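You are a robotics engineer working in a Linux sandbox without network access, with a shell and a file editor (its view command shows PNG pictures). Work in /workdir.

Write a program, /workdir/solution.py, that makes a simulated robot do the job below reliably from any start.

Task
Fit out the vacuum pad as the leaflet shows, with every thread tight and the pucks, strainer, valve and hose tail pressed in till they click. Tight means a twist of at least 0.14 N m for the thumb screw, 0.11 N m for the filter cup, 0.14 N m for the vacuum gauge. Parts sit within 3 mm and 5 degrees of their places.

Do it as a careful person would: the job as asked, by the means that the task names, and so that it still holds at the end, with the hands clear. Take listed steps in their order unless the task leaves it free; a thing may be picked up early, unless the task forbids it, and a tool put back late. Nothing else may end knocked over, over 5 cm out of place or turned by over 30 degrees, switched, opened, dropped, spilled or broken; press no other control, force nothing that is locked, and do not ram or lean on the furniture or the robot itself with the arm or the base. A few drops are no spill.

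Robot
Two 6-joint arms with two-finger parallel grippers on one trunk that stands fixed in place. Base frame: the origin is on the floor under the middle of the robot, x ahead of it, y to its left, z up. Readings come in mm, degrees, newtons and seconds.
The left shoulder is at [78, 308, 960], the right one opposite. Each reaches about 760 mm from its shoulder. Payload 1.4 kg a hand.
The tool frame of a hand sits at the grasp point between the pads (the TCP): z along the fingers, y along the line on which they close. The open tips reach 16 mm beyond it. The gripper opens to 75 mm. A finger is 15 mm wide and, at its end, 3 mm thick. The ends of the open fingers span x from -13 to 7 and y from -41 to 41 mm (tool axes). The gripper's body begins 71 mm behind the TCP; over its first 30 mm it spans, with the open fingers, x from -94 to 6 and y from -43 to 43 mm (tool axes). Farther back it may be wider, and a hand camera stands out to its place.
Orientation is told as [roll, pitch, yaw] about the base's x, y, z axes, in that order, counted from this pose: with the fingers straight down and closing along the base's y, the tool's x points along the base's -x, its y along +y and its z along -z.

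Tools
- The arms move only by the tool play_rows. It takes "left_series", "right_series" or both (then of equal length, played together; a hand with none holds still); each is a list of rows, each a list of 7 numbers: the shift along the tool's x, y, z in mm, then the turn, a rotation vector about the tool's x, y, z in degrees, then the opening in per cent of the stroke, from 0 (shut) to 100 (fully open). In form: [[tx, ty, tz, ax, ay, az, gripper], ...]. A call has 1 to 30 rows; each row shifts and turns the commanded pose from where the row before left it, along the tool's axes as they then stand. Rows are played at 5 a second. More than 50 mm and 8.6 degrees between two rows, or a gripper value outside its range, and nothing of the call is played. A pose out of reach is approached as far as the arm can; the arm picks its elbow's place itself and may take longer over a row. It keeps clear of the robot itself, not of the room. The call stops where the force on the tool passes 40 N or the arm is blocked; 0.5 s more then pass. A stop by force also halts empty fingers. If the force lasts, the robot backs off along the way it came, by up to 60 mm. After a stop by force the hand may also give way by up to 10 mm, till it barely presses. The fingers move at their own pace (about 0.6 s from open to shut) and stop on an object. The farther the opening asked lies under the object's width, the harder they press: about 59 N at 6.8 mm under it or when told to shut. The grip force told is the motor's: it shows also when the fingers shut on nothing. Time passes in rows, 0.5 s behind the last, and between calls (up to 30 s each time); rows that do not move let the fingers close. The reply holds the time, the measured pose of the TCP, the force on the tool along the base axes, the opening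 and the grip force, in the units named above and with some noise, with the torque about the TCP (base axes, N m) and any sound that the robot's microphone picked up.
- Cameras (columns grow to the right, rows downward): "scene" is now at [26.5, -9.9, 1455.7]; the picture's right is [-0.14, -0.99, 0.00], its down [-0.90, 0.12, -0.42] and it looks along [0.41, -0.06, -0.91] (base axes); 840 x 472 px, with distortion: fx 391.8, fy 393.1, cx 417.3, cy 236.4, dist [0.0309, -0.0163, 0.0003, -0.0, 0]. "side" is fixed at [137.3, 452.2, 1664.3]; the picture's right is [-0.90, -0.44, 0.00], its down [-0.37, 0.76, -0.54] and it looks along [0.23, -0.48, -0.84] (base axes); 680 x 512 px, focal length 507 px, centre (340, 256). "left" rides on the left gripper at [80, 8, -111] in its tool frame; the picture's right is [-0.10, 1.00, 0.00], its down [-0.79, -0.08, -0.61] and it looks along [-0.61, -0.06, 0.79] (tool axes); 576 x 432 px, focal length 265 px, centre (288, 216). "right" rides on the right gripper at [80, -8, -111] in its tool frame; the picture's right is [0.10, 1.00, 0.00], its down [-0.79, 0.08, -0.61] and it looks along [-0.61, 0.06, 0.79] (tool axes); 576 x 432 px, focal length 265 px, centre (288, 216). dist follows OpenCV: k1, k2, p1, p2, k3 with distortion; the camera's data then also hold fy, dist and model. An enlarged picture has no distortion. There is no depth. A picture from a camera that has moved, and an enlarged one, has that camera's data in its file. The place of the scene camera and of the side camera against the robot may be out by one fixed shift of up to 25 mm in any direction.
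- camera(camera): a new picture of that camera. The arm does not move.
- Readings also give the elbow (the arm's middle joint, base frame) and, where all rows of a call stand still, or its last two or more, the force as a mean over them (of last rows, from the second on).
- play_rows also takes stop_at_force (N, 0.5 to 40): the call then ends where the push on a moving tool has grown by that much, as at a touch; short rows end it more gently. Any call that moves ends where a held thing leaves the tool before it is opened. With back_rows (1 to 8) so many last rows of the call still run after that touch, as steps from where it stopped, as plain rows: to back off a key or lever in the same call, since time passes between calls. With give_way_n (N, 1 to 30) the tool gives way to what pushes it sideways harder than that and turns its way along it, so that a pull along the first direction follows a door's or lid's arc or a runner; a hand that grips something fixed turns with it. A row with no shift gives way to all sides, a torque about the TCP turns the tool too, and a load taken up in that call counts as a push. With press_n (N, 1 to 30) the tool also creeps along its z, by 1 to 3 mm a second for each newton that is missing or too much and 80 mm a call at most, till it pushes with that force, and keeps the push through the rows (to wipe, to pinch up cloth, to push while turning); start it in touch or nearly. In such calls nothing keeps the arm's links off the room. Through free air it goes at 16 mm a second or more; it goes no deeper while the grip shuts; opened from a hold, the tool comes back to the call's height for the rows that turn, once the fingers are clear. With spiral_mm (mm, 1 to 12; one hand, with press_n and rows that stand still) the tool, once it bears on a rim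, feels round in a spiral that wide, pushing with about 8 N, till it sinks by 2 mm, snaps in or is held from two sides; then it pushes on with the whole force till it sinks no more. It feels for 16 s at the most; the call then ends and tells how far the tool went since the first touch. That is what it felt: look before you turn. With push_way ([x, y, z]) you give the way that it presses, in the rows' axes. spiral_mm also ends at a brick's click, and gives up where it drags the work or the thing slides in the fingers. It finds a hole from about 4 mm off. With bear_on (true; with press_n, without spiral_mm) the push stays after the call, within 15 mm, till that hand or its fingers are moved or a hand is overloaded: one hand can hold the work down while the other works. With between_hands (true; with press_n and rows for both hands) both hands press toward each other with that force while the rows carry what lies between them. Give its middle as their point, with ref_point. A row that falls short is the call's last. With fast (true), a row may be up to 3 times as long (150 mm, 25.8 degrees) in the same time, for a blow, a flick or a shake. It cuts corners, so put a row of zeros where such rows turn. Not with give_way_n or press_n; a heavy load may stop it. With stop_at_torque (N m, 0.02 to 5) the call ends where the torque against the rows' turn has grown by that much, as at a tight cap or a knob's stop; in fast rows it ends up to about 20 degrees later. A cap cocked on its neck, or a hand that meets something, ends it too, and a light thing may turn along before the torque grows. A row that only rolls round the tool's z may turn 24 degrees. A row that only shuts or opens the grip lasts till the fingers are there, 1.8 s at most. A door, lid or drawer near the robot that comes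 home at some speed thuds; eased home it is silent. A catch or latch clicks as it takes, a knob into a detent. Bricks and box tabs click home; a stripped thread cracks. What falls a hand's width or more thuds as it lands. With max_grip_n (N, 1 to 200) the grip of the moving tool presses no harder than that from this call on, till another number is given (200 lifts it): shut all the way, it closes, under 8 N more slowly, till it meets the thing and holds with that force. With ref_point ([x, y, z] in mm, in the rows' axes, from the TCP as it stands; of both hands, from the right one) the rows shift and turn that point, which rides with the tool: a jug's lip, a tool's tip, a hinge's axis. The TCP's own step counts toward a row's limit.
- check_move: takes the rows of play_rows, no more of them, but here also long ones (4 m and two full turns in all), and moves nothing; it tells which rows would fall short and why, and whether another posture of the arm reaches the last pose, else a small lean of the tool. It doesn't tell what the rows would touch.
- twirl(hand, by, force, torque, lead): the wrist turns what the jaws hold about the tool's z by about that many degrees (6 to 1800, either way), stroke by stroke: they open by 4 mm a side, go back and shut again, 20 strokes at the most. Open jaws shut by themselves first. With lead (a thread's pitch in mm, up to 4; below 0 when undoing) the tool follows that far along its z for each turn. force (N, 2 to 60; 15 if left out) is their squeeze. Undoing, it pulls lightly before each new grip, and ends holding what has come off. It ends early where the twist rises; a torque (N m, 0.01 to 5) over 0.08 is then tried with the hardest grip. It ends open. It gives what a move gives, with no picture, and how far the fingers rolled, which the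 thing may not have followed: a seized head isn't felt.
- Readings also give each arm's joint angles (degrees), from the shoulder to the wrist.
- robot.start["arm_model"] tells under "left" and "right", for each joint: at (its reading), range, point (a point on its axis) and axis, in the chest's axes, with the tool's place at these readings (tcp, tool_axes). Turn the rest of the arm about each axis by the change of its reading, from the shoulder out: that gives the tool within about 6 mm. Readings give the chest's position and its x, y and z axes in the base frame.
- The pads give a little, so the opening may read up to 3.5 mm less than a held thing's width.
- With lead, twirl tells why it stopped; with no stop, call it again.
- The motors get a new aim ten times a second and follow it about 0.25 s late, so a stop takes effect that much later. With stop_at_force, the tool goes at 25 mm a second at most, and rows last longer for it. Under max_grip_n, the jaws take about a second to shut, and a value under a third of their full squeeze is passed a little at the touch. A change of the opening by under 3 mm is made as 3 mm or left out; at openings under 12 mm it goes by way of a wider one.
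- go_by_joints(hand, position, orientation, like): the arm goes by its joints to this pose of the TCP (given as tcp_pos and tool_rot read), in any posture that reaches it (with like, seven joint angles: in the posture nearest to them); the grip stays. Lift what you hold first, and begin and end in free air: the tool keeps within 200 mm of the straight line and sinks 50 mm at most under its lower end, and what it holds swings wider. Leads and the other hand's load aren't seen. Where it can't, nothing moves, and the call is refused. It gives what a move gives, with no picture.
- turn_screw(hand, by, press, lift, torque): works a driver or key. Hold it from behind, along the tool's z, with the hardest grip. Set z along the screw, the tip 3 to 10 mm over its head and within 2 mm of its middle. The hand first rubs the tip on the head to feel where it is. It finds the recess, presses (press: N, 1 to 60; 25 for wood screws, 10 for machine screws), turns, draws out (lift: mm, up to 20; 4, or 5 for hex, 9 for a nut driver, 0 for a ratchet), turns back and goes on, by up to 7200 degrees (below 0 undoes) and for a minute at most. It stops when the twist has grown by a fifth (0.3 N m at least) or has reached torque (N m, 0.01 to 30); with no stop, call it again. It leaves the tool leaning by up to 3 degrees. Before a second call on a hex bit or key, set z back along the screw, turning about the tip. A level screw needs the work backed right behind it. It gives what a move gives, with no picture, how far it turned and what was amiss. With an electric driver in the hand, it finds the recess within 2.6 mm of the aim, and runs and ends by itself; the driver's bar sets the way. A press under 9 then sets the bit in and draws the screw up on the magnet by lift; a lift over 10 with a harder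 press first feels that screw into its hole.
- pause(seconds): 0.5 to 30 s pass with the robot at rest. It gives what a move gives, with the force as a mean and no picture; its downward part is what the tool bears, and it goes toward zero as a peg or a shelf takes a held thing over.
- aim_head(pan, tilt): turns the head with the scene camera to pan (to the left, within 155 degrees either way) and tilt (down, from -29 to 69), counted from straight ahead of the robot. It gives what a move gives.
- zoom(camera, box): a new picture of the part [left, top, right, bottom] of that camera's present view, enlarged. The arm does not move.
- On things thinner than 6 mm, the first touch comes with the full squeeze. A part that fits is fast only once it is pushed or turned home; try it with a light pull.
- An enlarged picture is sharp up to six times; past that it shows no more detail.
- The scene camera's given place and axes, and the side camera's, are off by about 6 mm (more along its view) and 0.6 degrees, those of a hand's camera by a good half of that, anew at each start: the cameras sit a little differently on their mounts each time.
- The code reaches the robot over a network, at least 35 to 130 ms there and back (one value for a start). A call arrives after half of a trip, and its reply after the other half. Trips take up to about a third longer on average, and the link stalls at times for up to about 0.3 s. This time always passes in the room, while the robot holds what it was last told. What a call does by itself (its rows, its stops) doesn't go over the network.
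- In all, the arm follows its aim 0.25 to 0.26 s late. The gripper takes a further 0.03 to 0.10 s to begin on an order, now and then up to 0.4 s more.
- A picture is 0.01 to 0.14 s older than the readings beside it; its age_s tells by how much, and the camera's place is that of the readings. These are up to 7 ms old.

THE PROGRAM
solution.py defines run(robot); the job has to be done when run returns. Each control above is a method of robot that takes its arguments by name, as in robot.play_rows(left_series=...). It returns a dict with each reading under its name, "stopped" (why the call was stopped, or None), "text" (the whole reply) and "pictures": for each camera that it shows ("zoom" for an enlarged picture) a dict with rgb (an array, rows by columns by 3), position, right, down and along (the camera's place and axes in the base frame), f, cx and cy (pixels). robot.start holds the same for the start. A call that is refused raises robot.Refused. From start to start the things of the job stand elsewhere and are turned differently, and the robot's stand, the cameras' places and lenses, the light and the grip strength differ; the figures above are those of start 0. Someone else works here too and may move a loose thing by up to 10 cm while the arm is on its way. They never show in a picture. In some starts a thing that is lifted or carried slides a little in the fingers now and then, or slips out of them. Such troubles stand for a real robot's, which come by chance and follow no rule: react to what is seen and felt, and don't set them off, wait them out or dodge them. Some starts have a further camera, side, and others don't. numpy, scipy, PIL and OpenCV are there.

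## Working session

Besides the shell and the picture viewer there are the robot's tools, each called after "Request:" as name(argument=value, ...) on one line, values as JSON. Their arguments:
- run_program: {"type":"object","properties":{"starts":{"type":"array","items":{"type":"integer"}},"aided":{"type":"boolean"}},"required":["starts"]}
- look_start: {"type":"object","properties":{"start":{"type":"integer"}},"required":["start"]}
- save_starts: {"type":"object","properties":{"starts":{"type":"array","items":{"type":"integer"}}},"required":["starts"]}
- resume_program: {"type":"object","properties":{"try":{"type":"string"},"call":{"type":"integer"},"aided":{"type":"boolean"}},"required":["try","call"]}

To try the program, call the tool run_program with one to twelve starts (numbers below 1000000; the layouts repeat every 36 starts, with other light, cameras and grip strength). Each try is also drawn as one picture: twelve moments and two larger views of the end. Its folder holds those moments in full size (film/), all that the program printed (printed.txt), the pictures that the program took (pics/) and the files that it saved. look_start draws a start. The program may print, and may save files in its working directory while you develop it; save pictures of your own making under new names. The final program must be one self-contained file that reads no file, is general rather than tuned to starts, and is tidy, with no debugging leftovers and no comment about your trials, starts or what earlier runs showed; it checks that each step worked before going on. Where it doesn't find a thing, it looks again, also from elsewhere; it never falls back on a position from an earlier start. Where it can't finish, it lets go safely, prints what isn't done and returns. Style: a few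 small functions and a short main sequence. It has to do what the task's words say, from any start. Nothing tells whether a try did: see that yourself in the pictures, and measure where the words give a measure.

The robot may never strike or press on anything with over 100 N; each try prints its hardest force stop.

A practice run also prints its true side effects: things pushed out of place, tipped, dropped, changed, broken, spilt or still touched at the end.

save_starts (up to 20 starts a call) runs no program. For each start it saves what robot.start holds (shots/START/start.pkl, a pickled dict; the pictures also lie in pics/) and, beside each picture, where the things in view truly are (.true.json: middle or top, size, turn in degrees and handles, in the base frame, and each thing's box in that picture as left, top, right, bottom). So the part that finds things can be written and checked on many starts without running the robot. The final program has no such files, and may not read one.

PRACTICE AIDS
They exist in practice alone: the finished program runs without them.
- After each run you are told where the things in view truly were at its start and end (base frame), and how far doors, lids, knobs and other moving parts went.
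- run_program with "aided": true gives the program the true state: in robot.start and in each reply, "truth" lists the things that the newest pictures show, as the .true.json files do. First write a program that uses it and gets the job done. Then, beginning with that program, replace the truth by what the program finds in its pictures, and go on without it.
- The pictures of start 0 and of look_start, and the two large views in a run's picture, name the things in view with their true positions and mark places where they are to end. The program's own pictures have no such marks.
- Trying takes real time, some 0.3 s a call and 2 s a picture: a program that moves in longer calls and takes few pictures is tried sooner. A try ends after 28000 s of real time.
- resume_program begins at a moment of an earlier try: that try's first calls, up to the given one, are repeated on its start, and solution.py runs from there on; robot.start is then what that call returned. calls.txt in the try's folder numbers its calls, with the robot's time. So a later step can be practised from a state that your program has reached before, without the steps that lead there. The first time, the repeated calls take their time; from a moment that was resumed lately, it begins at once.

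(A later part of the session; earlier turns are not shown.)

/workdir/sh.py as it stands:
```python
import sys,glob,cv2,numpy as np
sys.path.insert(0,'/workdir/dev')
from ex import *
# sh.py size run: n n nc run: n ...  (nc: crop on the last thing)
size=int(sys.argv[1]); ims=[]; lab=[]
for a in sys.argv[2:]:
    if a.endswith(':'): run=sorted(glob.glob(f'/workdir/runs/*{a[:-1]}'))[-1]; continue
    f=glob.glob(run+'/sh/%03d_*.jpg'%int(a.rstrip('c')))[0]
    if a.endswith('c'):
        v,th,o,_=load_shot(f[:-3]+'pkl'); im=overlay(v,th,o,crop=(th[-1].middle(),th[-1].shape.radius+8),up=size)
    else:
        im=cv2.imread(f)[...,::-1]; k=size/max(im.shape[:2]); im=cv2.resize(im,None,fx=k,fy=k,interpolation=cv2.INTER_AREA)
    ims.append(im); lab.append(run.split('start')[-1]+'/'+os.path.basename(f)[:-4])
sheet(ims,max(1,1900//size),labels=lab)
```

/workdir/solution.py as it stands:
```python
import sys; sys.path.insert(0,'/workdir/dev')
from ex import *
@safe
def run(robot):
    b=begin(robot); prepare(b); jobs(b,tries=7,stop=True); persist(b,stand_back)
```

```bash
cd /workdir; for s in 9 13; do echo "--- $s"; awk '/===== 8/{p=1} p' runs/047_start$s/log.txt | grep -E "=====|TROUBLE|stands|TRUE.*strip|shove|awkward|<<|^take|^arrive|set down|measure|strokes|anchor|width" | cut -c1-150; done; grep calibrated runs/047_*/log.txt | cut -c1-200
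```

```text
--- 9
===== 8 long strip 1178.3
take long strip left 3.7 3.24 tilt 0.25 12 28
 strip width 10.4 12
arrive long strip 0.47 tilt 0.25
measure long strip 0.82 [ 1.  -0.5  0.4  0.   0.2 -0.1]
   TRUE long strip [ 1. 60.  2.] 0.0 0
   #75 measure
stands long strip [1.1 0.2 1. ]
===== 9 long strip 1290.3
take long strip left 3.73 2.77 tilt 0.47 12 28
 strip width 10.4 12
arrive long strip 1.02 tilt 0.08
measure long strip 0.78 [ 0.2  0.4  1.  -0.   0.  -0. ]
   TRUE long strip [ 1. 60.  2.] 0.0 0
   TRUE long strip [  0. -60.   2.] 0.0 0
   #80 measure
stands long strip [1.  0.2 1. ]
===== 10 short strip 1404.8
take short strip left 3.81 2.89 tilt 9.96 12 28
 strip width 10.4 12
arrive short strip 0.93 tilt 10.05
measure short strip 0.81 [-0.2 -0.6 -0.2  0.   0.4  0. ]
   TRUE short strip [75.  1.  2.] 270.0 0
   #85 measure
stands short strip [1.  0.2 1.3]
===== 11 short strip 1511.5
take short strip left 5.37 4.24 tilt 9.91 12 28
 strip width 10.4 12
arrive short strip 1.18 tilt 10.21
measure short strip 0.88 [-0.6  0.8 -0.2  0.  -0.4  0. ]
   TRUE short strip [-76.   0.   2.] 270.0 0
   TRUE short strip [75.  0.  2.] 270.0 0
   #90 measure
stands short strip [3.1 1.9 3.2]
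===== 12 long strip 1613.7
measure long strip 0.87 [ 0.4 -0.1  0.4  0.  -0.  -0.1]
   TRUE long strip [ 1. 60.  2.] 0.0 0
   TRUE long strip [  0. -60.   2.] 0.0 0
   #91 measure
stands long strip [2.  1.  1.9]
===== 13 long strip 1656.3
measure long strip 0.88 [-0.5 -0.7  0.5 -0.2 -0.   0.1]
   TRUE long strip [ 1. 60.  2.] 0.0 0
   TRUE long strip [  0. -60.   2.] 0.0 0
   #92 measure
stands long strip [1.8 0.2 1.5]
===== 14 fence 1708.2
take fence left 4.31 2.35 tilt 19.76 16 32
arrive fence 1.97 tilt 19.93
measure fence 0.81 [ 1.  -0.   0.5  0.1 -0.7  0.2]
   #97 measure
stands fence [ 0.4 -0.4]
===== 15 cartridge 1801.1
take cartridge right 2.45 2.04 tilt 0.13 18.0 34.0
arrive cartridge 0.42 tilt 0.26
measure cartridge 0.85 [ 0.4 -0.4  1.9  0.1  0.2  0. ]
   #102 measure
stands cartridge [0.9]
===== 16 cup 1874.6
anchor right [ 2.8 -0.8  2.1  0.2  0.5 -0.1]
awkward None 18.78 [84.8]
shove cup right 18.78 [10.4 38.6  0. ] tilt 24.61
anchor right [-30.3  61.1  93.7  10.1   7.6  31.5]
TROUBLE the cup had to be shoved 1903.1
anchor left [-0.  -1.7  2.2  0.1 -0.1  0. ]
take cup right 26.16 4.46 tilt 19.97 36.0 52.0
anchor right [ 1.1  1.5  2.7  0.   0.1 -0. ]
set down 21.69 [ 331.6 -296.8  796.8] tilt 19.81 90.0
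anchor right [-1.9  2.5 -2.  -0.4 -0.3 -0.1]
take cup right 12.29 6.03 tilt 49.95 36.0 52.0
arrive cup 6.31 tilt 40.06
measure cup 0.8 [-0.   0.8  7.6  0.6 -0.1  0. ]
   #111 measure
measure cup 0.6 [-0.5 -0.   3.6  0.2 -0.3 -0. ]
   #112 measure
strokes right 200 1
measure cup 0.6 [ 0.  -0.5  1.1  0.2 -0.3 -0. ]
   #113 measure
===== 17 gauge 2093.1
anchor right [-2.  -1.7  0.7  0.1 -0.2  0.1]
take gauge right 2.37 1.87 tilt 0.09 42.0 58.0
arrive gauge 0.5 tilt 0.46
measure gauge 0.65 [-0.4  0.4  4.5  0.4  0.3  0. ]
   #118 measure
measure gauge 0.66 [ 0.2 -0.5  3.9 -0.5 -0.3  0. ]
   #119 measure
strokes right 180 1
measure gauge 0.64 [-0.1 -0.6  0.9 -0.3  0.4 -0. ]
   #120 measure
===== 18 hose tail 2217.7
awkward None 20.97 [41.2]
shove hose tail right 20.97 [120.   0.   0.] tilt 17.02
TROUBLE the hose tail had to be shoved 2255.8
anchor right [-3.1 -0.5 -0.1  0.1 -0.2  0.1]
awkward None 18.41 [52.7]
shove hose tail right 18.41 [60.  0.  0.] tilt 4.15
TROUBLE the hose tail had to be shoved 2299.5
anchor right [ 2.2 -1.5 -0.2 -0.   0.   0.1]
take hose tail right 25.14 6.38 tilt 9.97 15.0 31.0
set down 18.75 [ 338.6 -292.7  786.4] tilt 4.69 75.0
take hose tail right 15.97 9.01 tilt 49.99 8.4 24.4
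arrive hose tail 6.96 tilt 39.87
anchor right [-46.6   9.6 150.1  15.8  11.8 118.6]
measure hose tail 0.65 [ 0.4  0.7 -0.4  0.3 -0.  -0. ]
   #131 measure
   << heard: snap
stands hose tail [0.8]
===== 19 valve 2424.0
take valve right 2.46 1.93 tilt 0.05 20.0 36.0
arrive valve 5.43 tilt 33.06
arrive valve 4.49 tilt 32.77
arrive valve 4.49 tilt 32.59
TROUBLE the valve does not find its hole 2523.6
set down 55.82 [325.8 265.4 786.4] tilt 47.4 80.0
anchor right [-4.   0.   1.6 -0.1 -0.6 -0. ]
take valve right 13.45 6.22 tilt 43.82 20.0 36.0
TROUBLE the fingers missed the valve 2576.6
take valve right 12.52 5.29 tilt 44.17 20.0 36.0
take valve right 12.38 5.14 tilt 44.12 20.0 36.0
arrive valve 7.19 tilt 39.45
measure valve 0.92 [-0.2  0.4  0.3  0.3 -0.1 -0. ]
   #152 measure
   << heard: snap
stands valve [1.7]
anchor right [ 2.5 -1.8  0.2  0.   0.   0.1]
--- 13
===== 8 long strip 1110.8
take long strip left 3.21 2.75 tilt 0.12 12 28
 strip width 10.4 12
arrive long strip 0.47 tilt 0.12
measure long strip 0.85 [ 0.3 -0.1  0.9 -0.   0.4 -0.1]
   TRUE long strip [-0.5 60.3  2. ] 0.0 0
   #63 measure
stands long strip [2.5 1.2 2.5]
===== 9 long strip 1218.7
take long strip left 5.57 4.62 tilt 10.07 12 28
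 strip width 11.6 12
set down 30.69 [408.2 256.4 786.5] tilt 60.51 150.0
take long strip left 4.35 3.29 tilt 9.87 12 28
 strip width 11.4 12
set down 30.64 [427.2 425.5 769.6] tilt 60.52 30.0
take long strip left 4.28 3.22 tilt 9.87 12 28
 strip width 11.5 12
set down 30.65 [427.  425.1 769.6] tilt 60.53 30.0
take long strip left 3.93 2.87 tilt 9.87 12 28
 strip width 10.4 12
arrive long strip 1.08 tilt 10.19
measure long strip 0.86 [-0.8  0.7  0.5 -0.   0.1  0.1]
   TRUE long strip [  0.1 -60.1   2. ] 1.0 180
   TRUE long strip [-0.5 60.3  2. ] 0.0 0
   #74 measure
stands long strip [1.3 0.1 0.7]
===== 10 short strip 1430.8
take short strip left 4.13 3.12 tilt 9.87 12 28
 strip width 10.4 12
arrive short strip 1.01 tilt 9.86
measure short strip 0.86 [-0.3 -0.3  0.2 -0.   0.1 -0. ]
   TRUE short strip [74.6  1.9  2. ] -90.0 0
   #81 measure
stands short strip [ 0.6 -0.3  1. ]
===== 11 short strip 1609.8
take short strip left 3.2 2.71 tilt 0.18 12 28
 strip width 10.4 12
arrive short strip 0.49 tilt 0.28
measure short strip 0.87 [0.3 0.6 0.2 0.  0.  0. ]
   TRUE short strip [-75.9  -0.6   2. ] -90.0 0
   TRUE short strip [74.6  1.9  2. ] -90.0 0
   #86 measure
stands short strip [1.7 0.5 1.4]
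===== 12 long strip 1712.0
measure long strip 0.87 [-0.2  0.1  0.6  0.4  0.3 -0.2]
   TRUE long strip [  0.1 -60.1   2. ] 0.0 180
   TRUE long strip [-1.5 60.3  2. ] 0.0 0
   #87 measure
stands long strip [2.2 0.9 2.3]
===== 13 long strip 1755.2
measure long strip 0.9 [-0.5 -0.   0.3 -0.1  0.1 -0.1]
   TRUE long strip [  0.1 -60.1   2. ] 0.0 180
   TRUE long strip [-1.5 60.3  2. ] 0.0 0
   #88 measure
stands long strip [1.8 0.5 1.5]
===== 14 fence 1802.2
take fence left 4.17 2.17 tilt 20.15 16 32
arrive fence 2.0 tilt 19.81
measure fence 0.82 [ 1.2  0.2  0.9  0.2 -1.   0.1]
   #93 measure
stands fence [-0.6 -1.4]
===== 15 cartridge 1889.7
take cartridge right 2.57 2.22 tilt 0.02 18.0 34.0
arrive cartridge 0.35 tilt 0.39
measure cartridge 0.83 [ 0.1 -0.1  1.6 -0.3 -0.2  0. ]
   #98 measure
stands cartridge [1.4]
===== 16 cup 1949.9
take cup right 2.22 1.86 tilt 0.12 36.0 52.0
arrive cup 0.36 tilt 0.44
measure cup 0.65 [-0.1  0.   5.5  0.1  0.2 -0. ]
   #103 measure
measure cup 0.55 [-0.8  0.3  2.4  0.3  0.2 -0. ]
   #104 measure
strokes right 200 1
measure cup 0.58 [ 0.  -0.2  1.3  1.  -0.1  0. ]
   #105 measure
===== 17 gauge 2067.2
take gauge right 2.71 2.31 tilt 0.05 42.0 58.0
arrive gauge 0.4 tilt 0.43
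measure gauge 0.6 [ 0.2  0.3  4.   0.3  0.1 -0. ]
   #110 measure
measure gauge 0.63 [ 0.4 -0.4  3.8 -0.4 -0.3  0. ]
   #111 measure
strokes right 200 1
measure gauge 0.53 [-0.1 -0.4  1.2 -0.1  0.4  0. ]
   #112 measure
===== 18 hose tail 2294.6
take hose tail right 3.24 2.87 tilt 0.01 8.4 24.4
arrive hose tail 0.38 tilt 0.41
measure hose tail 0.65 [-0.7  0.4 -0.4  0.3  0.1 -0. ]
   #117 measure
   << heard: snap
stands hose tail [0.9]
===== 19 valve 2360.2
take valve right 2.34 1.87 tilt 0.07 20.0 36.0
arrive valve 0.48 tilt 0.18
measure valve 0.74 [ 0.3 -0.4  0.6  0.4  0.2 -0. ]
   #122 measure
   << heard: snap
stands valve [1.6]
runs/047_start13/log.txt:calibrated left [18.1  7.2  1.1  1.9  3.4  0.7  3.1  1.4  3.4  1.5  1. ] 11 [ 0.1  2.4  3.   0.1  0.1 -0.5] [-0.1 -0.1 -0.2  0.1]
runs/047_start13/log.txt:calibrated right [9.5 5.4 5.1 0.8 1.7 2.5 1.3 1.1 3.8 4.7 1.2] 10 [ 2.9 -2.7 -2.1 -0.1 -0.1 -0.1] [ 0.2  0.1 -0.1 -0. ]
runs/047_start23/log.txt:calibrated left [22.   4.6  1.3  2.5  1.9  0.7  1.8  0.6  3.6  1.4  2.8] 11 [-1.4  1.1  0.6 -0.   0.1  0.2] [-0.  -0.1 -0.1  0.1]
runs/047_start23/log.txt:calibrated right [16.9  4.3  1.8  2.2  0.7  8.5  1.7  2.3  3.8  1.5  0.8] 11 [ 0.3  2.3 -2.1  0.1  0.1 -0.2] [ 0.1  0.  -0.  -0.1]
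runs/047_start6/log.txt:calibrated left [4.3 5.1 1.4 1.5 1.1 2.1 1.4 1.9 2.9 1.3 2. ] 10 [ 1.9  1.4  0.4 -0.1 -0.   0. ] [-0.2  0.   0.1  0.1]
runs/047_start6/log.txt:calibrated right [23.9  4.   6.1  3.4  3.4  1.7  0.8  1.3  2.   1.   1.7] 10 [ 1.2 -0.9 -7.5 -0.   0.1  0.1] [ 0.3  0.1 -0.3  0. ]
runs/047_start9/log.txt:calibrated left [24.7  7.4  3.5  1.5  2.2  1.   1.1  0.8  4.1  2.6  1.9] 10 [-3.9  1.8  6.2  0.3  0.2 -0.2] [-0.1 -0.1 -0.  -0.1]
runs/047_start9/log.txt:calibrated right [23.3 10.3  7.5  2.2  0.8  1.1  1.   0.6  3.3  2.2  1.6] 10 [-2.4 -0.5 -5.3 -0.  -0.3 -0. ] [ 0.1  0.   0.  -0.1]
```

View /workdir/runs/047_start13/film.png

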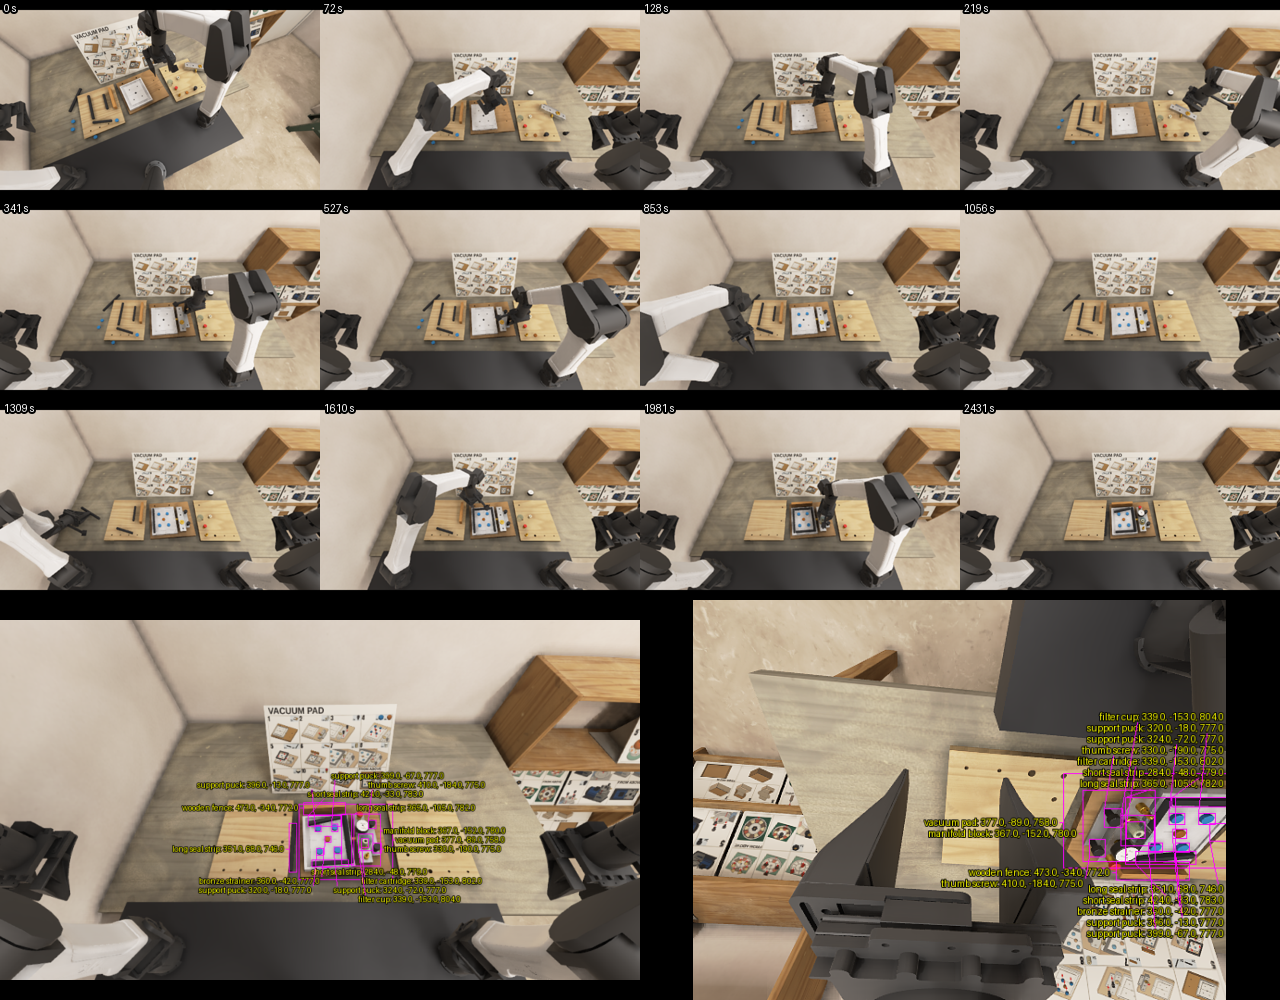

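```bash
cd /workdir; grep -n "TROUBLE" runs/047_start13/log.txt; awk '/===== 17/{p=1} /===== 18/{p=0} p' runs/047_start13/log.txt | grep -v "peck\|stir\|settle" | cut -c1-120 | head -70; python3 sh.py 420 047_start13: 91 93 96 102 103 105 108 109 110 112 115 121; sed -n '/^def overlay/,/^def /p' dev/dbg.py | head -5
```

```text
40:TROUBLE stopped in row 6 (right hand): the held thing left the tool; the commanded pose is now the measured one 195.3
314:TROUBLE the puck had to be shoved 790.9
326:TROUBLE the puck had to be shoved 847.0
352:TROUBLE the puck had to be shoved 903.5
379:TROUBLE the puck had to be shoved 962.0
===== 17 gauge 2067.2
 rest/free 0.59 0.6 0.12 [-0.4  0.   0.4]
   #106 inspect
 seen gauge 0.59 17.65 [0.5 0.2 0.9] 0.05
take gauge right 2.71 2.31 tilt 0.05 42.0 58.0
   #107 hover
 seen gauge 0.65 18.52 [ 0.6 -1.3  0.7] 0.3
 grip 40.9 [ 0.3  0.4 -1.2 -0.3 -0.2 -0.2]
 lifted 9.6 [-0.9, -0.3, -0.9]
 held 0.65 [ 0.6  0.7  1.1  0.1 -0.  -0. ]
arrive gauge 0.4 tilt 0.43
 work manifold 0.57 [-0.3  2.1 -0.1  0.  -0.1  0.3]
 held 0.67 [ 0.1  0.2  0.7 -0.2  0.1 -0. ]
   #108 aim
  dry [ 0.  -0.5 12.3 -0.1  0.3  0. ]
 work manifold 0.56 [-0.   0.1  0.  -0.  -0.1  0.1]
 held 0.66 [ 0.   0.   0.1 -0.   0.  -0. ]
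   #109 aim
  sank [ 0.5  0.1  3.5 -0.  -0.  -0. ] 5.5
  down [ 0.2 -0.9  3.2 -0.1  0.  -0. ] 1.9
 work manifold 0.57 [ 0.5 -1.2 -0.2 -0.  -0.  -0.1]
measure gauge 0.6 [ 0.2  0.3  4.   0.3  0.1 -0. ]
   #110 measure
 work manifold 0.76 [-0.3  0.5  0.3  0.   0.   0.1]
measure gauge 0.63 [ 0.4 -0.4  3.8 -0.4 -0.3  0. ]
   #111 measure
strokes right 200 1
  stroke 2131.4 40.9 [   1.5   -0.3    0.6   -0.4   -0.1 -159.9] 0.03 0
  stroke 2140.1 40.9 [   0.9   -0.5    1.1    0.     0.1 -160.1] 0.02 0
  stroke 2148.8 41.0 [   0.6   -0.6    1.6    0.    -0.2 -159.9] 0.04 0
  stroke 2157.2 41.0 [   0.7   -0.4    1.7    0.     0.1 -159.9] 0.09 0
  stroke 2165.7 40.9 [   0.8   -0.4    1.6    0.2   -0.2 -160.3] 0.04 0
  stroke 2174.3 41.0 [  -2.1   -1.2    2.6    0.3    0.7 -162.4] 0.45 1
  stroke 2182.7 37.8 [-6.3 -8.7  1.7  1.3 -1.6 47.6] 0.19 0
  stroke 2190.1 0.0 [ 16.  -22.1   5.1   6.6  -3.6 125.8] -0.03 1
  stroke 2197.7 36.7 [-7.4 -8.7  0.4  1.2 -1.8 47.1] 0.18 0
  stroke 2205.4 0.0 [ 12.7 -25.2   3.    6.1  -3.6 115.1] 0.01 1
  stroke 2213.5 38.2 [-6.3 -7.7  0.3  1.  -1.4 47.3] 0.19 0
  stroke 2221.1 0.0 [ 17.3 -20.    3.9   7.2  -3.  130.2] 0.03 1
  stroke 2229.3 14.8 [-13.6 -16.2   0.4   1.7  -4.4  48.7] 0.0 0
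  stroke 2237.4 0.0 [ 13.9 -22.4   3.4   6.1  -3.6 120.5] 0.0 1
  stroke 2245.1 36.5 [-7.7 -8.3  0.7  0.8 -1.7 47.5] 0.17 0
  stroke 2251.9 41.0 [   0.1    0.6    1.4   -0.1   -0.2 -162.3] 0.46 1
  stroke 2260.6 37.6 [-6.4 -7.5 -0.2  0.7 -1.4 47.5] 0.21 0
  stroke 2266.9 12.7 [ -1.6 -21.7   0.4   3.5  -3.8  86.5] 0.01 1
  stroke 2274.8 37.6 [-6.2 -7.4  1.8  1.1 -1.5 47.4] 0.18 0
  stroke 2282.3 13.5 [ 25.4  -0.3   6.1   9.1   0.6 175.4] 0.06 1
  stroke 2290.5 40.5 [-3.3 -3.4  0.9  0.1 -0.9 45.8] 0.45 2
 work manifold 0.66 [-0.8 -1.8  0.4 -0.  -0.  -0.8]
measure gauge 0.53 [-0.1 -0.4  1.2 -0.1  0.4  0. ]
   #112 measure
def overlay(view, things, others=(), crop=None, up=1, img=None, col=(255,0,255)):
    im=np.clip(view.rgb if img is None else img,0,255).astype(np.uint8)
    if crop is None: lo=np.zeros(2,int); hi=view.size
    else:
        c=view.project(crop[0]); r=crop[1]*view.scale(crop[0]); lo=np.clip(c-r,0,view.size-2).astype(int); hi=np.clip(c+r,lo+2,view.size).astype(int)
```

View /workdir/pics/m.png

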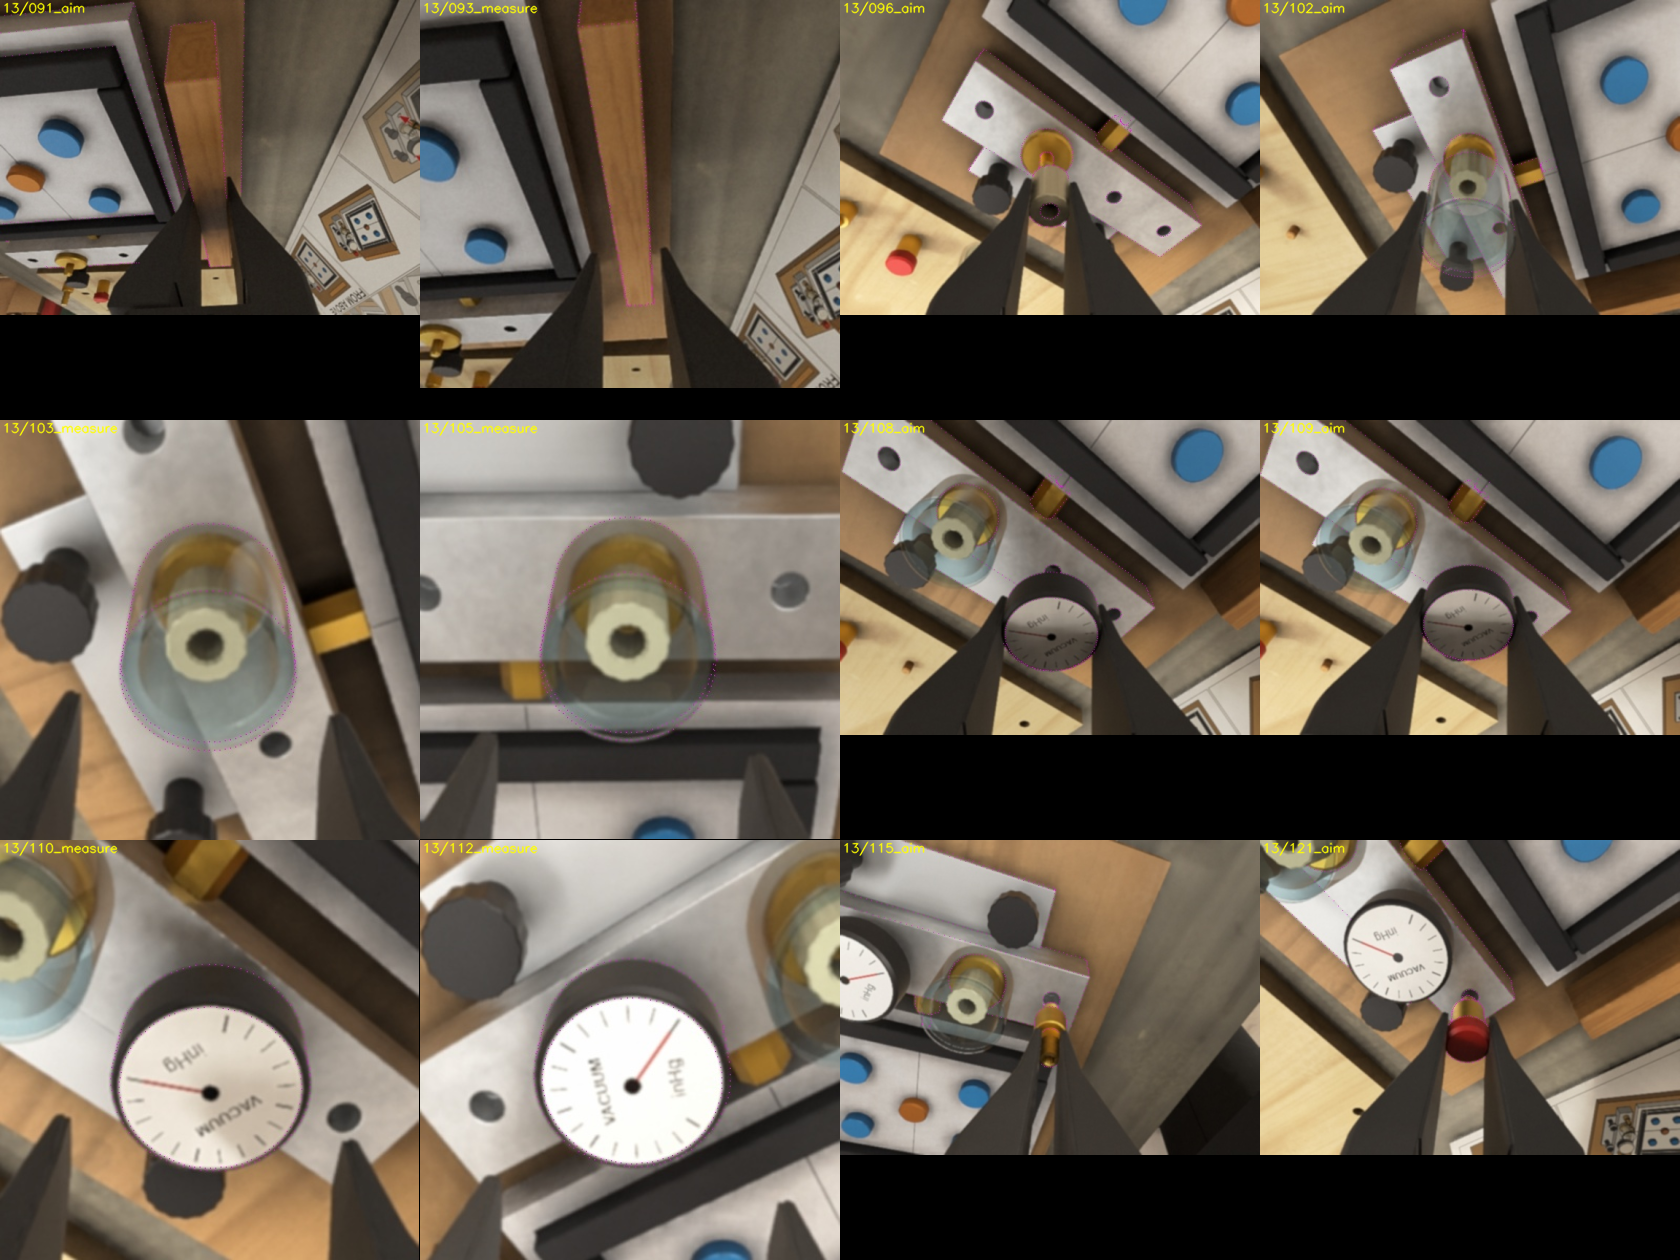

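```bash
cd /workdir; grep -n -i "stop" runs/047_start13/calls.txt | cut -c1-250 | head -20; head -3 runs/047_start13/calls.txt | cut -c1-300; cat dev/dbg.py | sed -n '/class Log/,$p' | head -40; ls runs/047_start13/film; sed -n 75,126p src/a_geometry.py
```

```text
1 1.2 s go_by_joints
2 2.8 s go_by_joints
3 4.2 s aim_head
class Log:
    def __init__(s,robot,keep=True): s.r=robot;s.log=[];s.start=robot.start;s.Refused=robot.Refused;s.keep=keep;s.n=0
    def __getattr__(s,n):
        def f(**k):
            s.n+=1
            try: r=getattr(s.r,n)(**k)
            except s.r.Refused as e:
                print('refused',n,e); raise
            if s.keep: s.log.append((n,k,r))
            if r.get('truth'): TRUTH[0]=r['truth']
            return r
        return f
    def save(s): pickle.dump((s.start,s.log),open('log.pkl','wb'))
00_0s.png
01_72s.png
02_128s.png
03_219s.png
04_341s.png
05_527s.png
06_853s.png
07_1056s.png
08_1309s.png
09_1610s.png
10_1981s.png
11_2431s.png

def swing(a, b):
    """The shortest rotation that lays direction a on direction b."""
    return turn(unit(np.cross(a, b) + 1e-7 * np.cross(a, [0.6, 0.8, 0.1])), angle_between(a, b))


def about(point, T):
    """T applied about a point instead of the origin."""
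    return pose(point) @ T @ pose(-np.asarray(point, float))


def ease(share):
    return (1 - np.cos(np.pi * share)) / 2


# ---------------------------------------------------------------- arm kinematics

SIDES = {"left": -1, "right": 1}
SHOULDER, UPPER, FORE, CRANK, WRIST, TOOL = 20, 264, 245, 60, 74, np.array([44, 0, 166.4])
LOWEST, HIGHEST = np.array([-148, -88, 22, -88, 2, -118]), np.array([173, 118, 175, 88, 178, 118])


def arm_base(side):
    return np.array([60.0, -300 * side, 960])


def forward(side, q):
    """Tool poses for joint angles q[..., 6]."""
    q = np.moveaxis(q, -1, 0)
    return (pose(arm_base(side)) @ turn(Z, side * q[0]) @ pose(SHOULDER * X) @ turn(Y, q[1]) @ pose(UPPER * Z)
            @ turn(Y, q[2]) @ pose([-CRANK, 0, FORE]) @ turn(Y, q[3]) @ pose(WRIST * Z)
            @ turn(X, side * (q[4] - 90)) @ turn(Z, side * q[5]) @ pose(TOOL))


def inverse(side, T, offsets=0):
    """Elbow-up joint angles for tool poses, and their margin to the joint limits (below 0: out of reach)."""
    wrist = T[..., :3, 3] - T[..., :3, :3] @ TOOL - arm_base(side)
    heading = np.arctan2(wrist[..., 1], wrist[..., 0])
    M = (turn(Z, -np.degrees(heading)) @ T)[..., :3, :3]
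    pitch = np.arctan2(M[..., 0, 2], M[..., 2, 2]) % (2 * np.pi)
    out = np.hypot(wrist[..., 0], wrist[..., 1]) - SHOULDER - WRIST * np.sin(pitch)
    up, fore = wrist[..., 2] - WRIST * np.cos(pitch), np.hypot(FORE, CRANK)
    stretch = (out ** 2 + up ** 2 - UPPER ** 2 - fore ** 2) / (2 * UPPER * fore)
    bend = np.arccos(np.clip(stretch, -1, 1))
    lean = np.arctan2(out, up) - np.arctan2(fore * np.sin(bend), UPPER + fore * np.cos(bend))
    elbow = bend + np.arctan2(CRANK, FORE)
    q = np.degrees(np.stack([side * heading, lean, elbow, pitch - lean - elbow,
                             np.pi / 2 - side * np.arcsin(np.clip(M[..., 1, 2], -1, 1)),
                             side * np.arctan2(M[..., 1, 0], M[..., 1, 1])], -1)) - offsets
    return q, np.minimum(q - LOWEST, HIGHEST - q).min(-1) - 100 * np.maximum(stretch - 1, 0)
```

```bash
cd /workdir; grep -l "stop_at_torque" -r dev runs/*/solution.py | head -20; grep -h "stop_at_torque" -r dev/src_ctx* runs/*/solution.py | sort | uniq -c | cut -c1-260 | head -12; for f in runs/047*/log.txt runs/044*/log.txt; do echo $f; awk '/=====/{k=$3} /stroke /{ if ($NF>0 || p>0) print k, $0; p=$NF; if ($NF==2) p=0 }' $f | cut -c1-100 | head -14; done
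```

```text
dev/src_ctx5/h_skills.py
dev/src_ctx6/h_skills.py
dev/src_ctx6/e_arm.py
dev/src_ctx7/h_skills.py
dev/p2.py
dev/ex_old.py
runs/039_start12/solution.py
runs/039_start17/solution.py
runs/039_start5/solution.py
runs/039_start8/solution.py
      1         if reply["stopped"] and "stop_at_torque" not in options:
      4         rep=hand.follow([T],-2*Z,rest=1,stop_at_torque=4)
      2         reply = hand.follow(poses, -2.5 * Z, rest=0, fast=True, stop_at_torque=torque)
      1         stop = {"stop_at_torque": TIGHT if stops else 0.13} if way > 0 else {}
runs/047_start13/log.txt
screw   stroke 399.0 20.5 [   2.2   -0.1    2.2   -0.7    0.  -163.1] 0.44 1
screw   stroke 406.8 20.5 [-0.5 -1.7  2.  -0.1  0.2 46. ] 0.37 2
screw   stroke 559.4 20.5 [   1.8    0.2    1.2   -1.6    0.4 -162.6] 0.36 1
screw   stroke 567.1 20.3 [ 0.3 -0.5  1.  -0.3  0.1 46.8] 0.32 2
cup   stroke 2054.1 35.3 [  -0.7   -0.1    2.7   -1.1    0.2 -162.9] 0.46 1
cup   stroke 2062.7 35.0 [-1.2 -1.9  1.8 -0.4  0.2 46.3] 0.4 2
gauge   stroke 2174.3 41.0 [  -2.1   -1.2    2.6    0.3    0.7 -162.4] 0.45 1
gauge   stroke 2182.7 37.8 [-6.3 -8.7  1.7  1.3 -1.6 47.6] 0.19 0
gauge   stroke 2190.1 0.0 [ 16.  -22.1   5.1   6.6  -3.6 125.8] -0.03 1
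gauge   stroke 2197.7 36.7 [-7.4 -8.7  0.4  1.2 -1.8 47.1] 0.18 0
gauge   stroke 2205.4 0.0 [ 12.7 -25.2   3.    6.1  -3.6 115.1] 0.01 1
gauge   stroke 2213.5 38.2 [-6.3 -7.7  0.3  1.  -1.4 47.3] 0.19 0
gauge   stroke 2221.1 0.0 [ 17.3 -20.    3.9   7.2  -3.  130.2] 0.03 1
gauge   stroke 2229.3 14.8 [-13.6 -16.2   0.4   1.7  -4.4  48.7] 0.0 0
runs/047_start23/log.txt
screw   stroke 343.1 20.5 [   2.1    0.     0.9   -1.1    0.1 -162.5] 0.39 1
screw   stroke 350.8 20.5 [-1.  -1.8  2.3 -0.1  0.1 46.3] 0.33 2
screw   stroke 546.0 20.5 [   2.1    0.7    1.    -1.1   -0.2 -162.6] 0.41 1
screw   stroke 553.7 20.5 [-0.1 -0.9  1.5  0.  -0.2 46.4] 0.3 2
cup   stroke 1741.3 0.4 [  22.2    9.3    6.3   -7.5   -1.9 -158.5] 0.02 1
cup   stroke 1749.3 34.6 [-1.7 -2.   2.   0.1 -1.3 47.5] 0.21 0
cup   stroke 1756.3 0.0 [  8.3 -22.2   1.5   4.7  -4.  111.9] 0.02 1
cup   stroke 1763.1 34.9 [-0.2  0.7  2.4  0.   0.1 47.1] 0.25 2
gauge   stroke 1871.7 40.7 [  1.7   0.1   2.6   0.1   0.2 178.6] 0.25 1
gauge   stroke 1879.4 40.7 [ 0.2 -1.5  1.9 -0.  -0.2 46.8] 0.29 2
runs/047_start6/log.txt
screw   stroke 453.7 21.1 [   1.7   -0.4   -0.1   -1.5    0.4 -162.5] 0.51 1
screw   stroke 461.4 20.7 [ 0.8 -1.3  1.6 -0.5  0.9 44. ] 0.68 2
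screw   stroke 608.1 20.4 [   2.9    0.     0.4   -1.6    0.3 -162.6] 0.44 1
screw   stroke 615.7 20.4 [ 0.5 -1.5  0.8 -0.2  0.1 46.2] 0.31 2
cup   stroke 1989.5 35.1 [   2.4    1.1    2.8   -1.6    0.3 -163.5] 0.43 1
cup   stroke 1997.3 35.1 [ 0.   0.2  2.  -0.7 -0.1 46.3] 0.32 2
gauge   stroke 2104.8 40.7 [  1.7  -0.7   2.9   0.2  -0.2 179. ] 0.25 1
gauge   stroke 2112.6 40.3 [-3.2 -5.5  2.6  0.1 -0.9 46.2] 0.34 2
runs/047_start9/log.txt
screw   stroke 377.1 20.5 [   2.     0.2    1.9   -1.1   -0.1 -161.4] 0.3 1
screw   stroke 385.1 20.5 [ 0.3 -1.6  2.5  0.2  0.2 46.8] 0.28 2
screw   stroke 650.5 20.5 [   2.2    1.     0.9   -1.1   -0.1 -162.5] 0.34 1
screw   stroke 658.6 20.5 [ 0.2 -1.1  1.4 -0.4  0.1 46.2] 0.31 2
cup   stroke 2080.2 35.3 [   1.     0.8    3.1   -1.3   -0.4 -162.4] 0.35 1
cup   stroke 2088.6 35.3 [-0.8 -0.9  1.9 -0.2 -0.2 46.6] 0.31 2
gauge   stroke 2205.4 41.0 [  0.7   0.3   0.4   0.2  -0.  178.8] 0.26 1
gauge   stroke 2213.5 41.0 [-0.3 -2.7  2.4  0.5  0.  46. ] 0.37 2
runs/044_start2/log.txt
screw   stroke 355.4 20.5 [   2.3    1.4    1.8   -1.6    0.1 -162.7] 0.44 1
screw   stroke 363.0 20.5 [-0.5 -0.2  2.6 -0.5 -0.  46.2] 0.32 2
screw   stroke 514.2 20.5 [   1.9    1.3    1.3   -1.1   -0.2 -162.2] 0.34 1
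screw   stroke 521.9 20.5 [ 0.4  0.4  1.4 -0.4 -0.1 47.1] 0.23 0
screw   stroke 528.3 20.5 [   1.7    1.2    2.1   -1.3    0.  -163. ] 0.42 1
screw   stroke 536.4 20.5 [ 0.   0.4  2.  -0.7  0.1 46.2] 0.4 2
gauge   stroke 1806.0 41.0 [  1.3  -0.4   2.   -0.2  -0.  179.1] 0.27 1
gauge   stroke 1814.5 41.0 [-1.8 -4.   2.8  0.8 -0.2 45.6] 0.47 2
runs/044_start4/log.txt
screw   stroke 377.9 20.7 [   1.8    1.2    1.    -0.8   -0.  -162.3] 0.48 1
screw   stroke 385.6 20.8 [ 0.9  1.6  1.3 -1.1  0.6 43.9] 0.64 2
screw   stroke 572.7 20.8 [   1.1    1.2    0.1   -0.2    0.  -162.2] 0.44 1
screw   stroke 580.6 21.0 [ 0.4  0.6 -0.3 -0.6  0.7 44.2] 0.61 2
cup   stroke 1806.7 35.2 [   1.5    1.     1.3   -1.3   -0.3 -163. ] 0.41 1
cup   stroke 1814.8 35.2 [ 0.4  0.3  1.1 -0.5  0.4 46.3] 0.32 2
gauge   stroke 1930.0 40.9 [  0.9  -0.2   1.6   0.2   0.2 178.4] 0.26 1
gauge   stroke 1938.0 40.6 [-0.4 -1.4  2.  -0.3  0.5 44.7] 0.6 2
runs/044_start7/log.txt
screw   stroke 377.5 20.5 [   0.4   -0.2    1.5   -0.8    0.4 -162.3] 0.36 1
screw   stroke 385.2 20.5 [-0.3 -1.   2.1 -0.2  0.3 46.3] 0.31 2
screw   stroke 568.9 20.5 [   1.4    0.5    0.5   -1.2    0.3 -162.1] 0.45 1
screw   stroke 576.6 20.5 [-0.5 -0.7  1.4 -0.3  0.1 45.8] 0.37 2
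cup   stroke 1734.5 35.6 [   1.8    1.     2.8   -1.2   -0.3 -162.3] 0.27 1
cup   stroke 1742.3 35.1 [-0.6 -0.1  1.5 -0.4  0.  46.4] 0.4 2
gauge   stroke 1851.2 40.6 [  1.3  -0.3   1.1   0.4  -0.1 178.8] 0.27 1
gauge   stroke 1858.7 40.6 [-0.  -1.6  1.9  0.1  0.5 45.8] 0.47 2
runs/044_start8/log.txt
screw   stroke 375.3 20.4 [   2.6    0.3    1.9   -1.     0.4 -161.7] 0.26 1
screw   stroke 383.0 20.4 [ 0.5 -1.1  1.8  0.1  0.3 47.1] 0.26 2
cup   stroke 1577.3 35.3 [   1.4   -0.2    2.3   -1.2   -0.1 -162.5] 0.42 1
cup   stroke 1585.2 35.0 [ 0.6 -0.8  1.5 -0.4  0.8 46. ] 0.36 2
gauge   stroke 1694.8 40.9 [  1.2  -0.5   1.8   1.   -0.3 178.5] 0.3 1
gauge   stroke 1702.6 41.2 [-0.7 -2.3  2.5  0.3  0.6 45.7] 0.48 2
```

```bash
cd /workdir; sed -n '/^def twist/,/^def screw_home/p' dev/src_ctx7/h_skills.py; grep -A26 "strokes" runs/041_start7/log.txt | cut -c1-130 | head -60; cat runs/042_start0/solution.py | head -40; cat runs/043*/solution.py | head -40
```

```text
def twist(bench, seat, way, most):
    """Turn the part in (way 1) or out (way -1) by up to so many degrees; returns after how many it was tight, or None."""
    hand, tools = turning_range(bench, seat)
    width, before = ROUND[seat.kind][0][1], bench.pad.T
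    bench.use(hand)
    hand.travel(hover(tools[::way][0], 30), bench.relief(), width + 9)
    rise = behold(bench, hand, seat)[2]
    tools = pose(rise / 2 * Z) @ bench.pad.T @ inv(before) @ tools[::way]
    hand.settle(tools[0])
    hand.width, span, stops, turned = width, 10 * (len(tools) - 1), 0, 0
    slow = about(seat.pose(bench)[:3, 3], turn(Z, -np.arange(1, min(span, 70), 4))) @ tools[0]
    note("strokes", hand.name, span, way)  # DEBUG
    while turned < most and stops < 2:
        reached = norm(gap(hand.pose(), tools)[:, 3:], axis=1).argmin()
        hand.play([hand.aim], [width + 9])
        hand.follow(np.vstack([tools[reached::-2], tools[:1]]), fast=True)
        hand.grip(0, SLIP_GRIP[seat.kind] * (1 if way > 0 else 1.4))
        stop = {"stop_at_torque": TIGHT if stops else 0.13} if way > 0 else {}
        reply = hand.follow(slow if stops else tools[::2], -2.5 * Z * (way > 0), rest=0, fast=True, **stop)
        stops, turned = stops + 1 if reply["stopped"] else 0, turned + span
        note("  stroke", reply["time"], hand.reading("grip_width"), gap(tools[0], hand.pose()), hand.reading("ft_torque")[2], stops)  # DEBUG
    PROBE[0](bench, hand, seat, tools)  # DEBUG
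    let_go(hand)
    return turned if stops == 2 else None


def screw_home(bench, seat):
strokes right 200 1
  stroke 242.7 20.5 [ 0.1 -0.4  1.5 -0.2 -0.  20.4] -0.01 1
  stroke 251.7 20.5 [ 0.3  0.5  2.  -0.   0.5 67.4] 0.02 0
  stroke 259.2 20.3 [   0.1   -0.1    0.8   -0.3    0.2 -161.6] 0.04 0
  stroke 266.3 20.5 [ 0.5  0.8  2.4 -0.1  0.3 71.3] -0.03 1
  stroke 275.8 20.3 [ 0.3  0.7  1.8  0.2  0.3 67.7] 0.05 0
  stroke 282.5 20.5 [ -0.6   0.9   2.7  -0.1   0.4 118.8] 0.0 1
  stroke 290.0 20.5 [ 1.8  1.   1.1 -0.5  0.7 29.6] -0.05 2
anchor False [-2.5 -3.7 -2.   0.3 -0.7 -0.1] 
 work manifold 0.72 [-0.8  1.1 -0.5  0.   0.   0.2]
  settle [0.9 1.5 0.8]
  settle [-0.4  0.  -0. ]
  poke 4.0 [0.2, 0.2, 4.2] [1.2 1.1 6. ]
  poke 4 [0.6, 0.9, 2.7] [1.2 0.5 5.9]
stands screw 5.94
 work manifold 0.66 [ 0.4 -1.7  0.5 -0.  -0.  -0.3]
measure screw 0.76 [ 0.5 -0.5  3.  -0.  -0.2 -0. ]
   #15 measure
  settle [-0.1 -0.9  0.2]
strokes right 200 -1
  stroke 319.9 20.3 [  0.9   0.5  -0.3   0.1  -0.2 160.3] -0.05 0
  stroke 327.8 20.3 [  2.    0.3   1.1   0.5  -0.3 160.2] -0.08 0
  stroke 335.5 20.3 [  1.6   0.4   0.4   0.3   0.1 160. ] -0.01 0
  stroke 343.8 20.5 [  1.9   0.9   0.6   0.3   0.2 160.1] -0.07 0
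  stroke 352.1 20.3 [  1.7   0.8   0.4   0.5  -0.4 160.3] -0.04 0
  stroke 360.0 20.3 [  1.5   0.6   0.3   0.4   0.  160.3] -0.01 0
  stroke 368.0 20.5 [  2.2  -0.4   0.7   0.5  -0.1 160.1] -0.03 0
  stroke 376.1 20.5 [  1.9   1.2   0.3  -0.1   0.1 160. ] 0.0 0
 work manifold 0.73 [ 0.3  0.3 -0.2 -0.1 -0.   0.1]
measure screw 0.8 [-0.2  0.7  3.7  0.1 -0.1 -0. ]
   #16 measure
  settle [ 0.5 -0.6 -0.9]
strokes right 200 1
  stroke 391.2 20.3 [   1.     0.3    0.2   -0.1   -0.3 -160.4] 0.02 0
  stroke 398.2 20.8 [ 1.   0.1  1.3 -0.2 -0.1 21.5] -0.06 1
  stroke 403.2 20.5 [-0.6 -0.4  1.6 -0.2 -0.  11.7] -0.04 2
anchor False [-2.3 -2.4  1.5  0.1  0.2  1.4] 
 work manifold 0.75 [ 0.3 -0.2 -0.5 -0.   0.  -0.1]
  settle [ 0.4 -0.  -0.8]
  poke 4.0 [-2.2, 0.0, 4.1] [-1.1  0.3  6.6]
  poke 4 [-3.2, 0.0, 2.1] [-1.   0.1  6.7]
stands screw 6.7
 work manifold 0.63 [-0.2 -0.2  0.6  0.  -0.1  0.1]
measure screw 0.78 [ 0.2 -0.6  4.1 -0.1  0.  -0. ]
   #17 measure
  settle [ 0.4 -0.5  0.4]
strokes right 200 -1
  stroke 431.2 20.3 [  1.8  -0.   -1.1  -0.1  -0.3 160.3] -0.06 0
  stroke 439.1 20.3 [  1.6   0.4   0.1   0.2  -0.1 160. ] -0.03 0
  stroke 447.0 20.5 [  2.   -0.8   0.3   0.5   0.  160.2] -0.01 0
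  stroke 454.9 20.3 [  1.5  -0.1   0.1   0.4   0.1 160.3] -0.04 0
 work manifold 0.7 [-0.5  1.1 -0.1 -0.  -0.   0.1]
measure screw 0.81 [-0.   0.7  4.   0.2  0.  -0. ]
   #18 measure
  settle [-0.5  0.1 -0. ]
strokes right 200 1
  stroke 469.1 20.8 [   0.8    0.3    1.6   -0.2   -0.3 -160.1] 0.07 0
  stroke 478.3 20.3 [   1.4    0.7    1.    -0.4   -0.3 -161.9] -0.04 1
  stroke 488.1 20.3 [ 0.9  0.7  1.2 -0.4  0.9 68.4] 0.02 0
  stroke 495.5 20.3 [   1.2    0.1    0.7   -0.2   -0.4 -160.5] 0.07 0
import sys; sys.path.insert(0,'/workdir/dev')
from ex import *
@safe
def run(robot):
    b=begin(robot); data={}
    relief=Relief(b.things(),b.table+75)
    for h,bd,od in zip(b.hands,b.boards,b.boards[::-1]):
        b.use(h); rows=[]
        for fx,count,off in (b.pad,14,0),(bd,18,0),(od,5,90*h.side*-1):
            pt=fx.middle()+15*Z+off*Y
            poses=b.outlooks(h,pt,(150,240),55,relief)
            if len(poses)<count: continue
            q=h.reach(poses)[0]*[2,1,1,1,1.5,0.6]; ch=[0]
            while len(ch)<count: ch.append(np.min([norm(q-q[k],axis=1) for k in ch],0).argmax())
            ch=sorted(ch,key=lambda k:q[k][5])
            for T in poses[ch]:
                try: h.travel(T,relief)
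                except Trouble as e: note(e); continue
                v=h.look(); s=refine(v,Thing(fx.kind,fx.T),h.fingers(),14,2,6,(10,10))
                rows.append((fx.kind,h.read_pose(),fx.T@inv(s.T)@v.C,s.quality,np.array(h.joints()),s.T,v.C))
        data[h.name]=dict(first=h.sightings,errors=h.errors,rows=rows,mount=h.mount)
        h.park(relief)
    pickle.dump((data,b.pad.T,[x.T for x in b.boards]),open('cal.pkl','wb')); dump(b,'b.pkl')
import sys; sys.path.insert(0,'/workdir/dev')
from ex import *
@safe
def run(robot):
    link=Link(robot); rng=np.random.default_rng(1); out=[]
    hands=[Hand(link,n) for n in SIDES]
    for h in hands: h.park()
    rel=Relief([Thing('pad',pose([450,0,777]))],800)
    for h in hands:
        for k in range(9):
            while True:
                T=pose([rng.uniform(300,560),-h.side*rng.uniform(-50,420),850])@turn(rng.uniform(-20,20,3)*[1,1,0])@turn(Z,rng.uniform(-90,90))@pose(axes=DOWN)
                if h.reach(T)[1]>5 and h.reach(hover(T))[1]>3: break
            h.travel(hover(T),rel)
            def rec(tag):
                q=inverse(h.side,h.read_pose())[0]; c=inverse(h.side,h.aim)[0]
                out.append(dict(tag=tag,hand=h.name,k=k,q=q,c=c,w=h.wanted.copy(),way=h.way.copy(),e=(T-h.pose())[:3,3],lags=h.lags.copy(),q0=q0))
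            for tag,up,pace in ('A',10,3),('A',10,3),('B',25,5),('B',25,5),('C',25,10),('D',10,1.5):
                h.line(hover(T,up),12,rest=0); q0=inverse(h.side,h.read_pose())[0]
                h.line(T,pace); rec(tag)
        h.park(rel)
    pickle.dump(out,open('out.pkl','wb'))
import sys; sys.path.insert(0,'/workdir/dev')
from ex import *
@safe
def run(robot):
    link=Link(robot); rng=np.random.default_rng(1); out=[]
    hands=[Hand(link,n) for n in SIDES]
    for h in hands: h.park()
    rel=Relief([Thing('pad',pose([450,0,777]))],800)
    for h in hands:
        for k in range(9):
            while True:
                T=pose([rng.uniform(300,560),-h.side*rng.uniform(-50,420),850])@turn(rng.uniform(-20,20,3)*[1,1,0])@turn(Z,rng.uniform(-90,90))@pose(axes=DOWN)
                if h.reach(T)[1]>5 and h.reach(hover(T))[1]>3: break
            h.travel(hover(T),rel)
            def rec(tag):
                q=inverse(h.side,h.read_pose())[0]; c=inverse(h.side,h.aim)[0]
                out.append(dict(tag=tag,hand=h.name,k=k,q=q,c=c,w=h.wanted.copy(),way=h.way.copy(),e=(T-h.pose())[:3,3],lags=h.lags.copy(),q0=q0))
            for tag,up,pace in ('A',10,3),('A',10,3),('B',25,5),('B',25,5),('C',25,10),('D',10,1.5):
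```

```bash
cd /workdir; ls runs/047_start9/sh | grep jpg | sed -n '100,153p' | tr '\n' ' '; python3 sh.py 420 047_start9: 104 109 110 113 121 123 127 129 130 131 134 141
```

```text
100_aim.jpg 101_aim.jpg 102_measure.jpg 103_inspect.jpg 104_survey.jpg 105_inspect.jpg 106_hover.jpg 107_inspect.jpg 108_hover.jpg 109_aim.jpg 110_aim.jpg 111_measure.jpg 112_measure.jpg 113_measure.jpg 114_inspect.jpg 115_hover.jpg 116_aim.jpg 117_aim.jpg 118_measure.jpg 119_measure.jpg 120_measure.jpg 121_inspect.jpg 122_survey.jpg 123_inspect.jpg 124_survey.jpg 125_inspect.jpg 126_hover.jpg 127_inspect.jpg 128_hover.jpg 129_aim.jpg 130_aim.jpg 131_measure.jpg 132_inspect.jpg 133_hover.jpg 134_aim.jpg 135_aim.jpg 136_aim.jpg 137_aim.jpg 138_aim.jpg 139_aim.jpg 140_aim.jpg 141_aim.jpg 142_aim.jpg 143_survey.jpg 144_inspect.jpg 145_hover.jpg 146_survey.jpg 147_inspect.jpg 148_hover.jpg 149_hover.jpg 150_aim.jpg 151_aim.jpg 152_measure.jpg 
```

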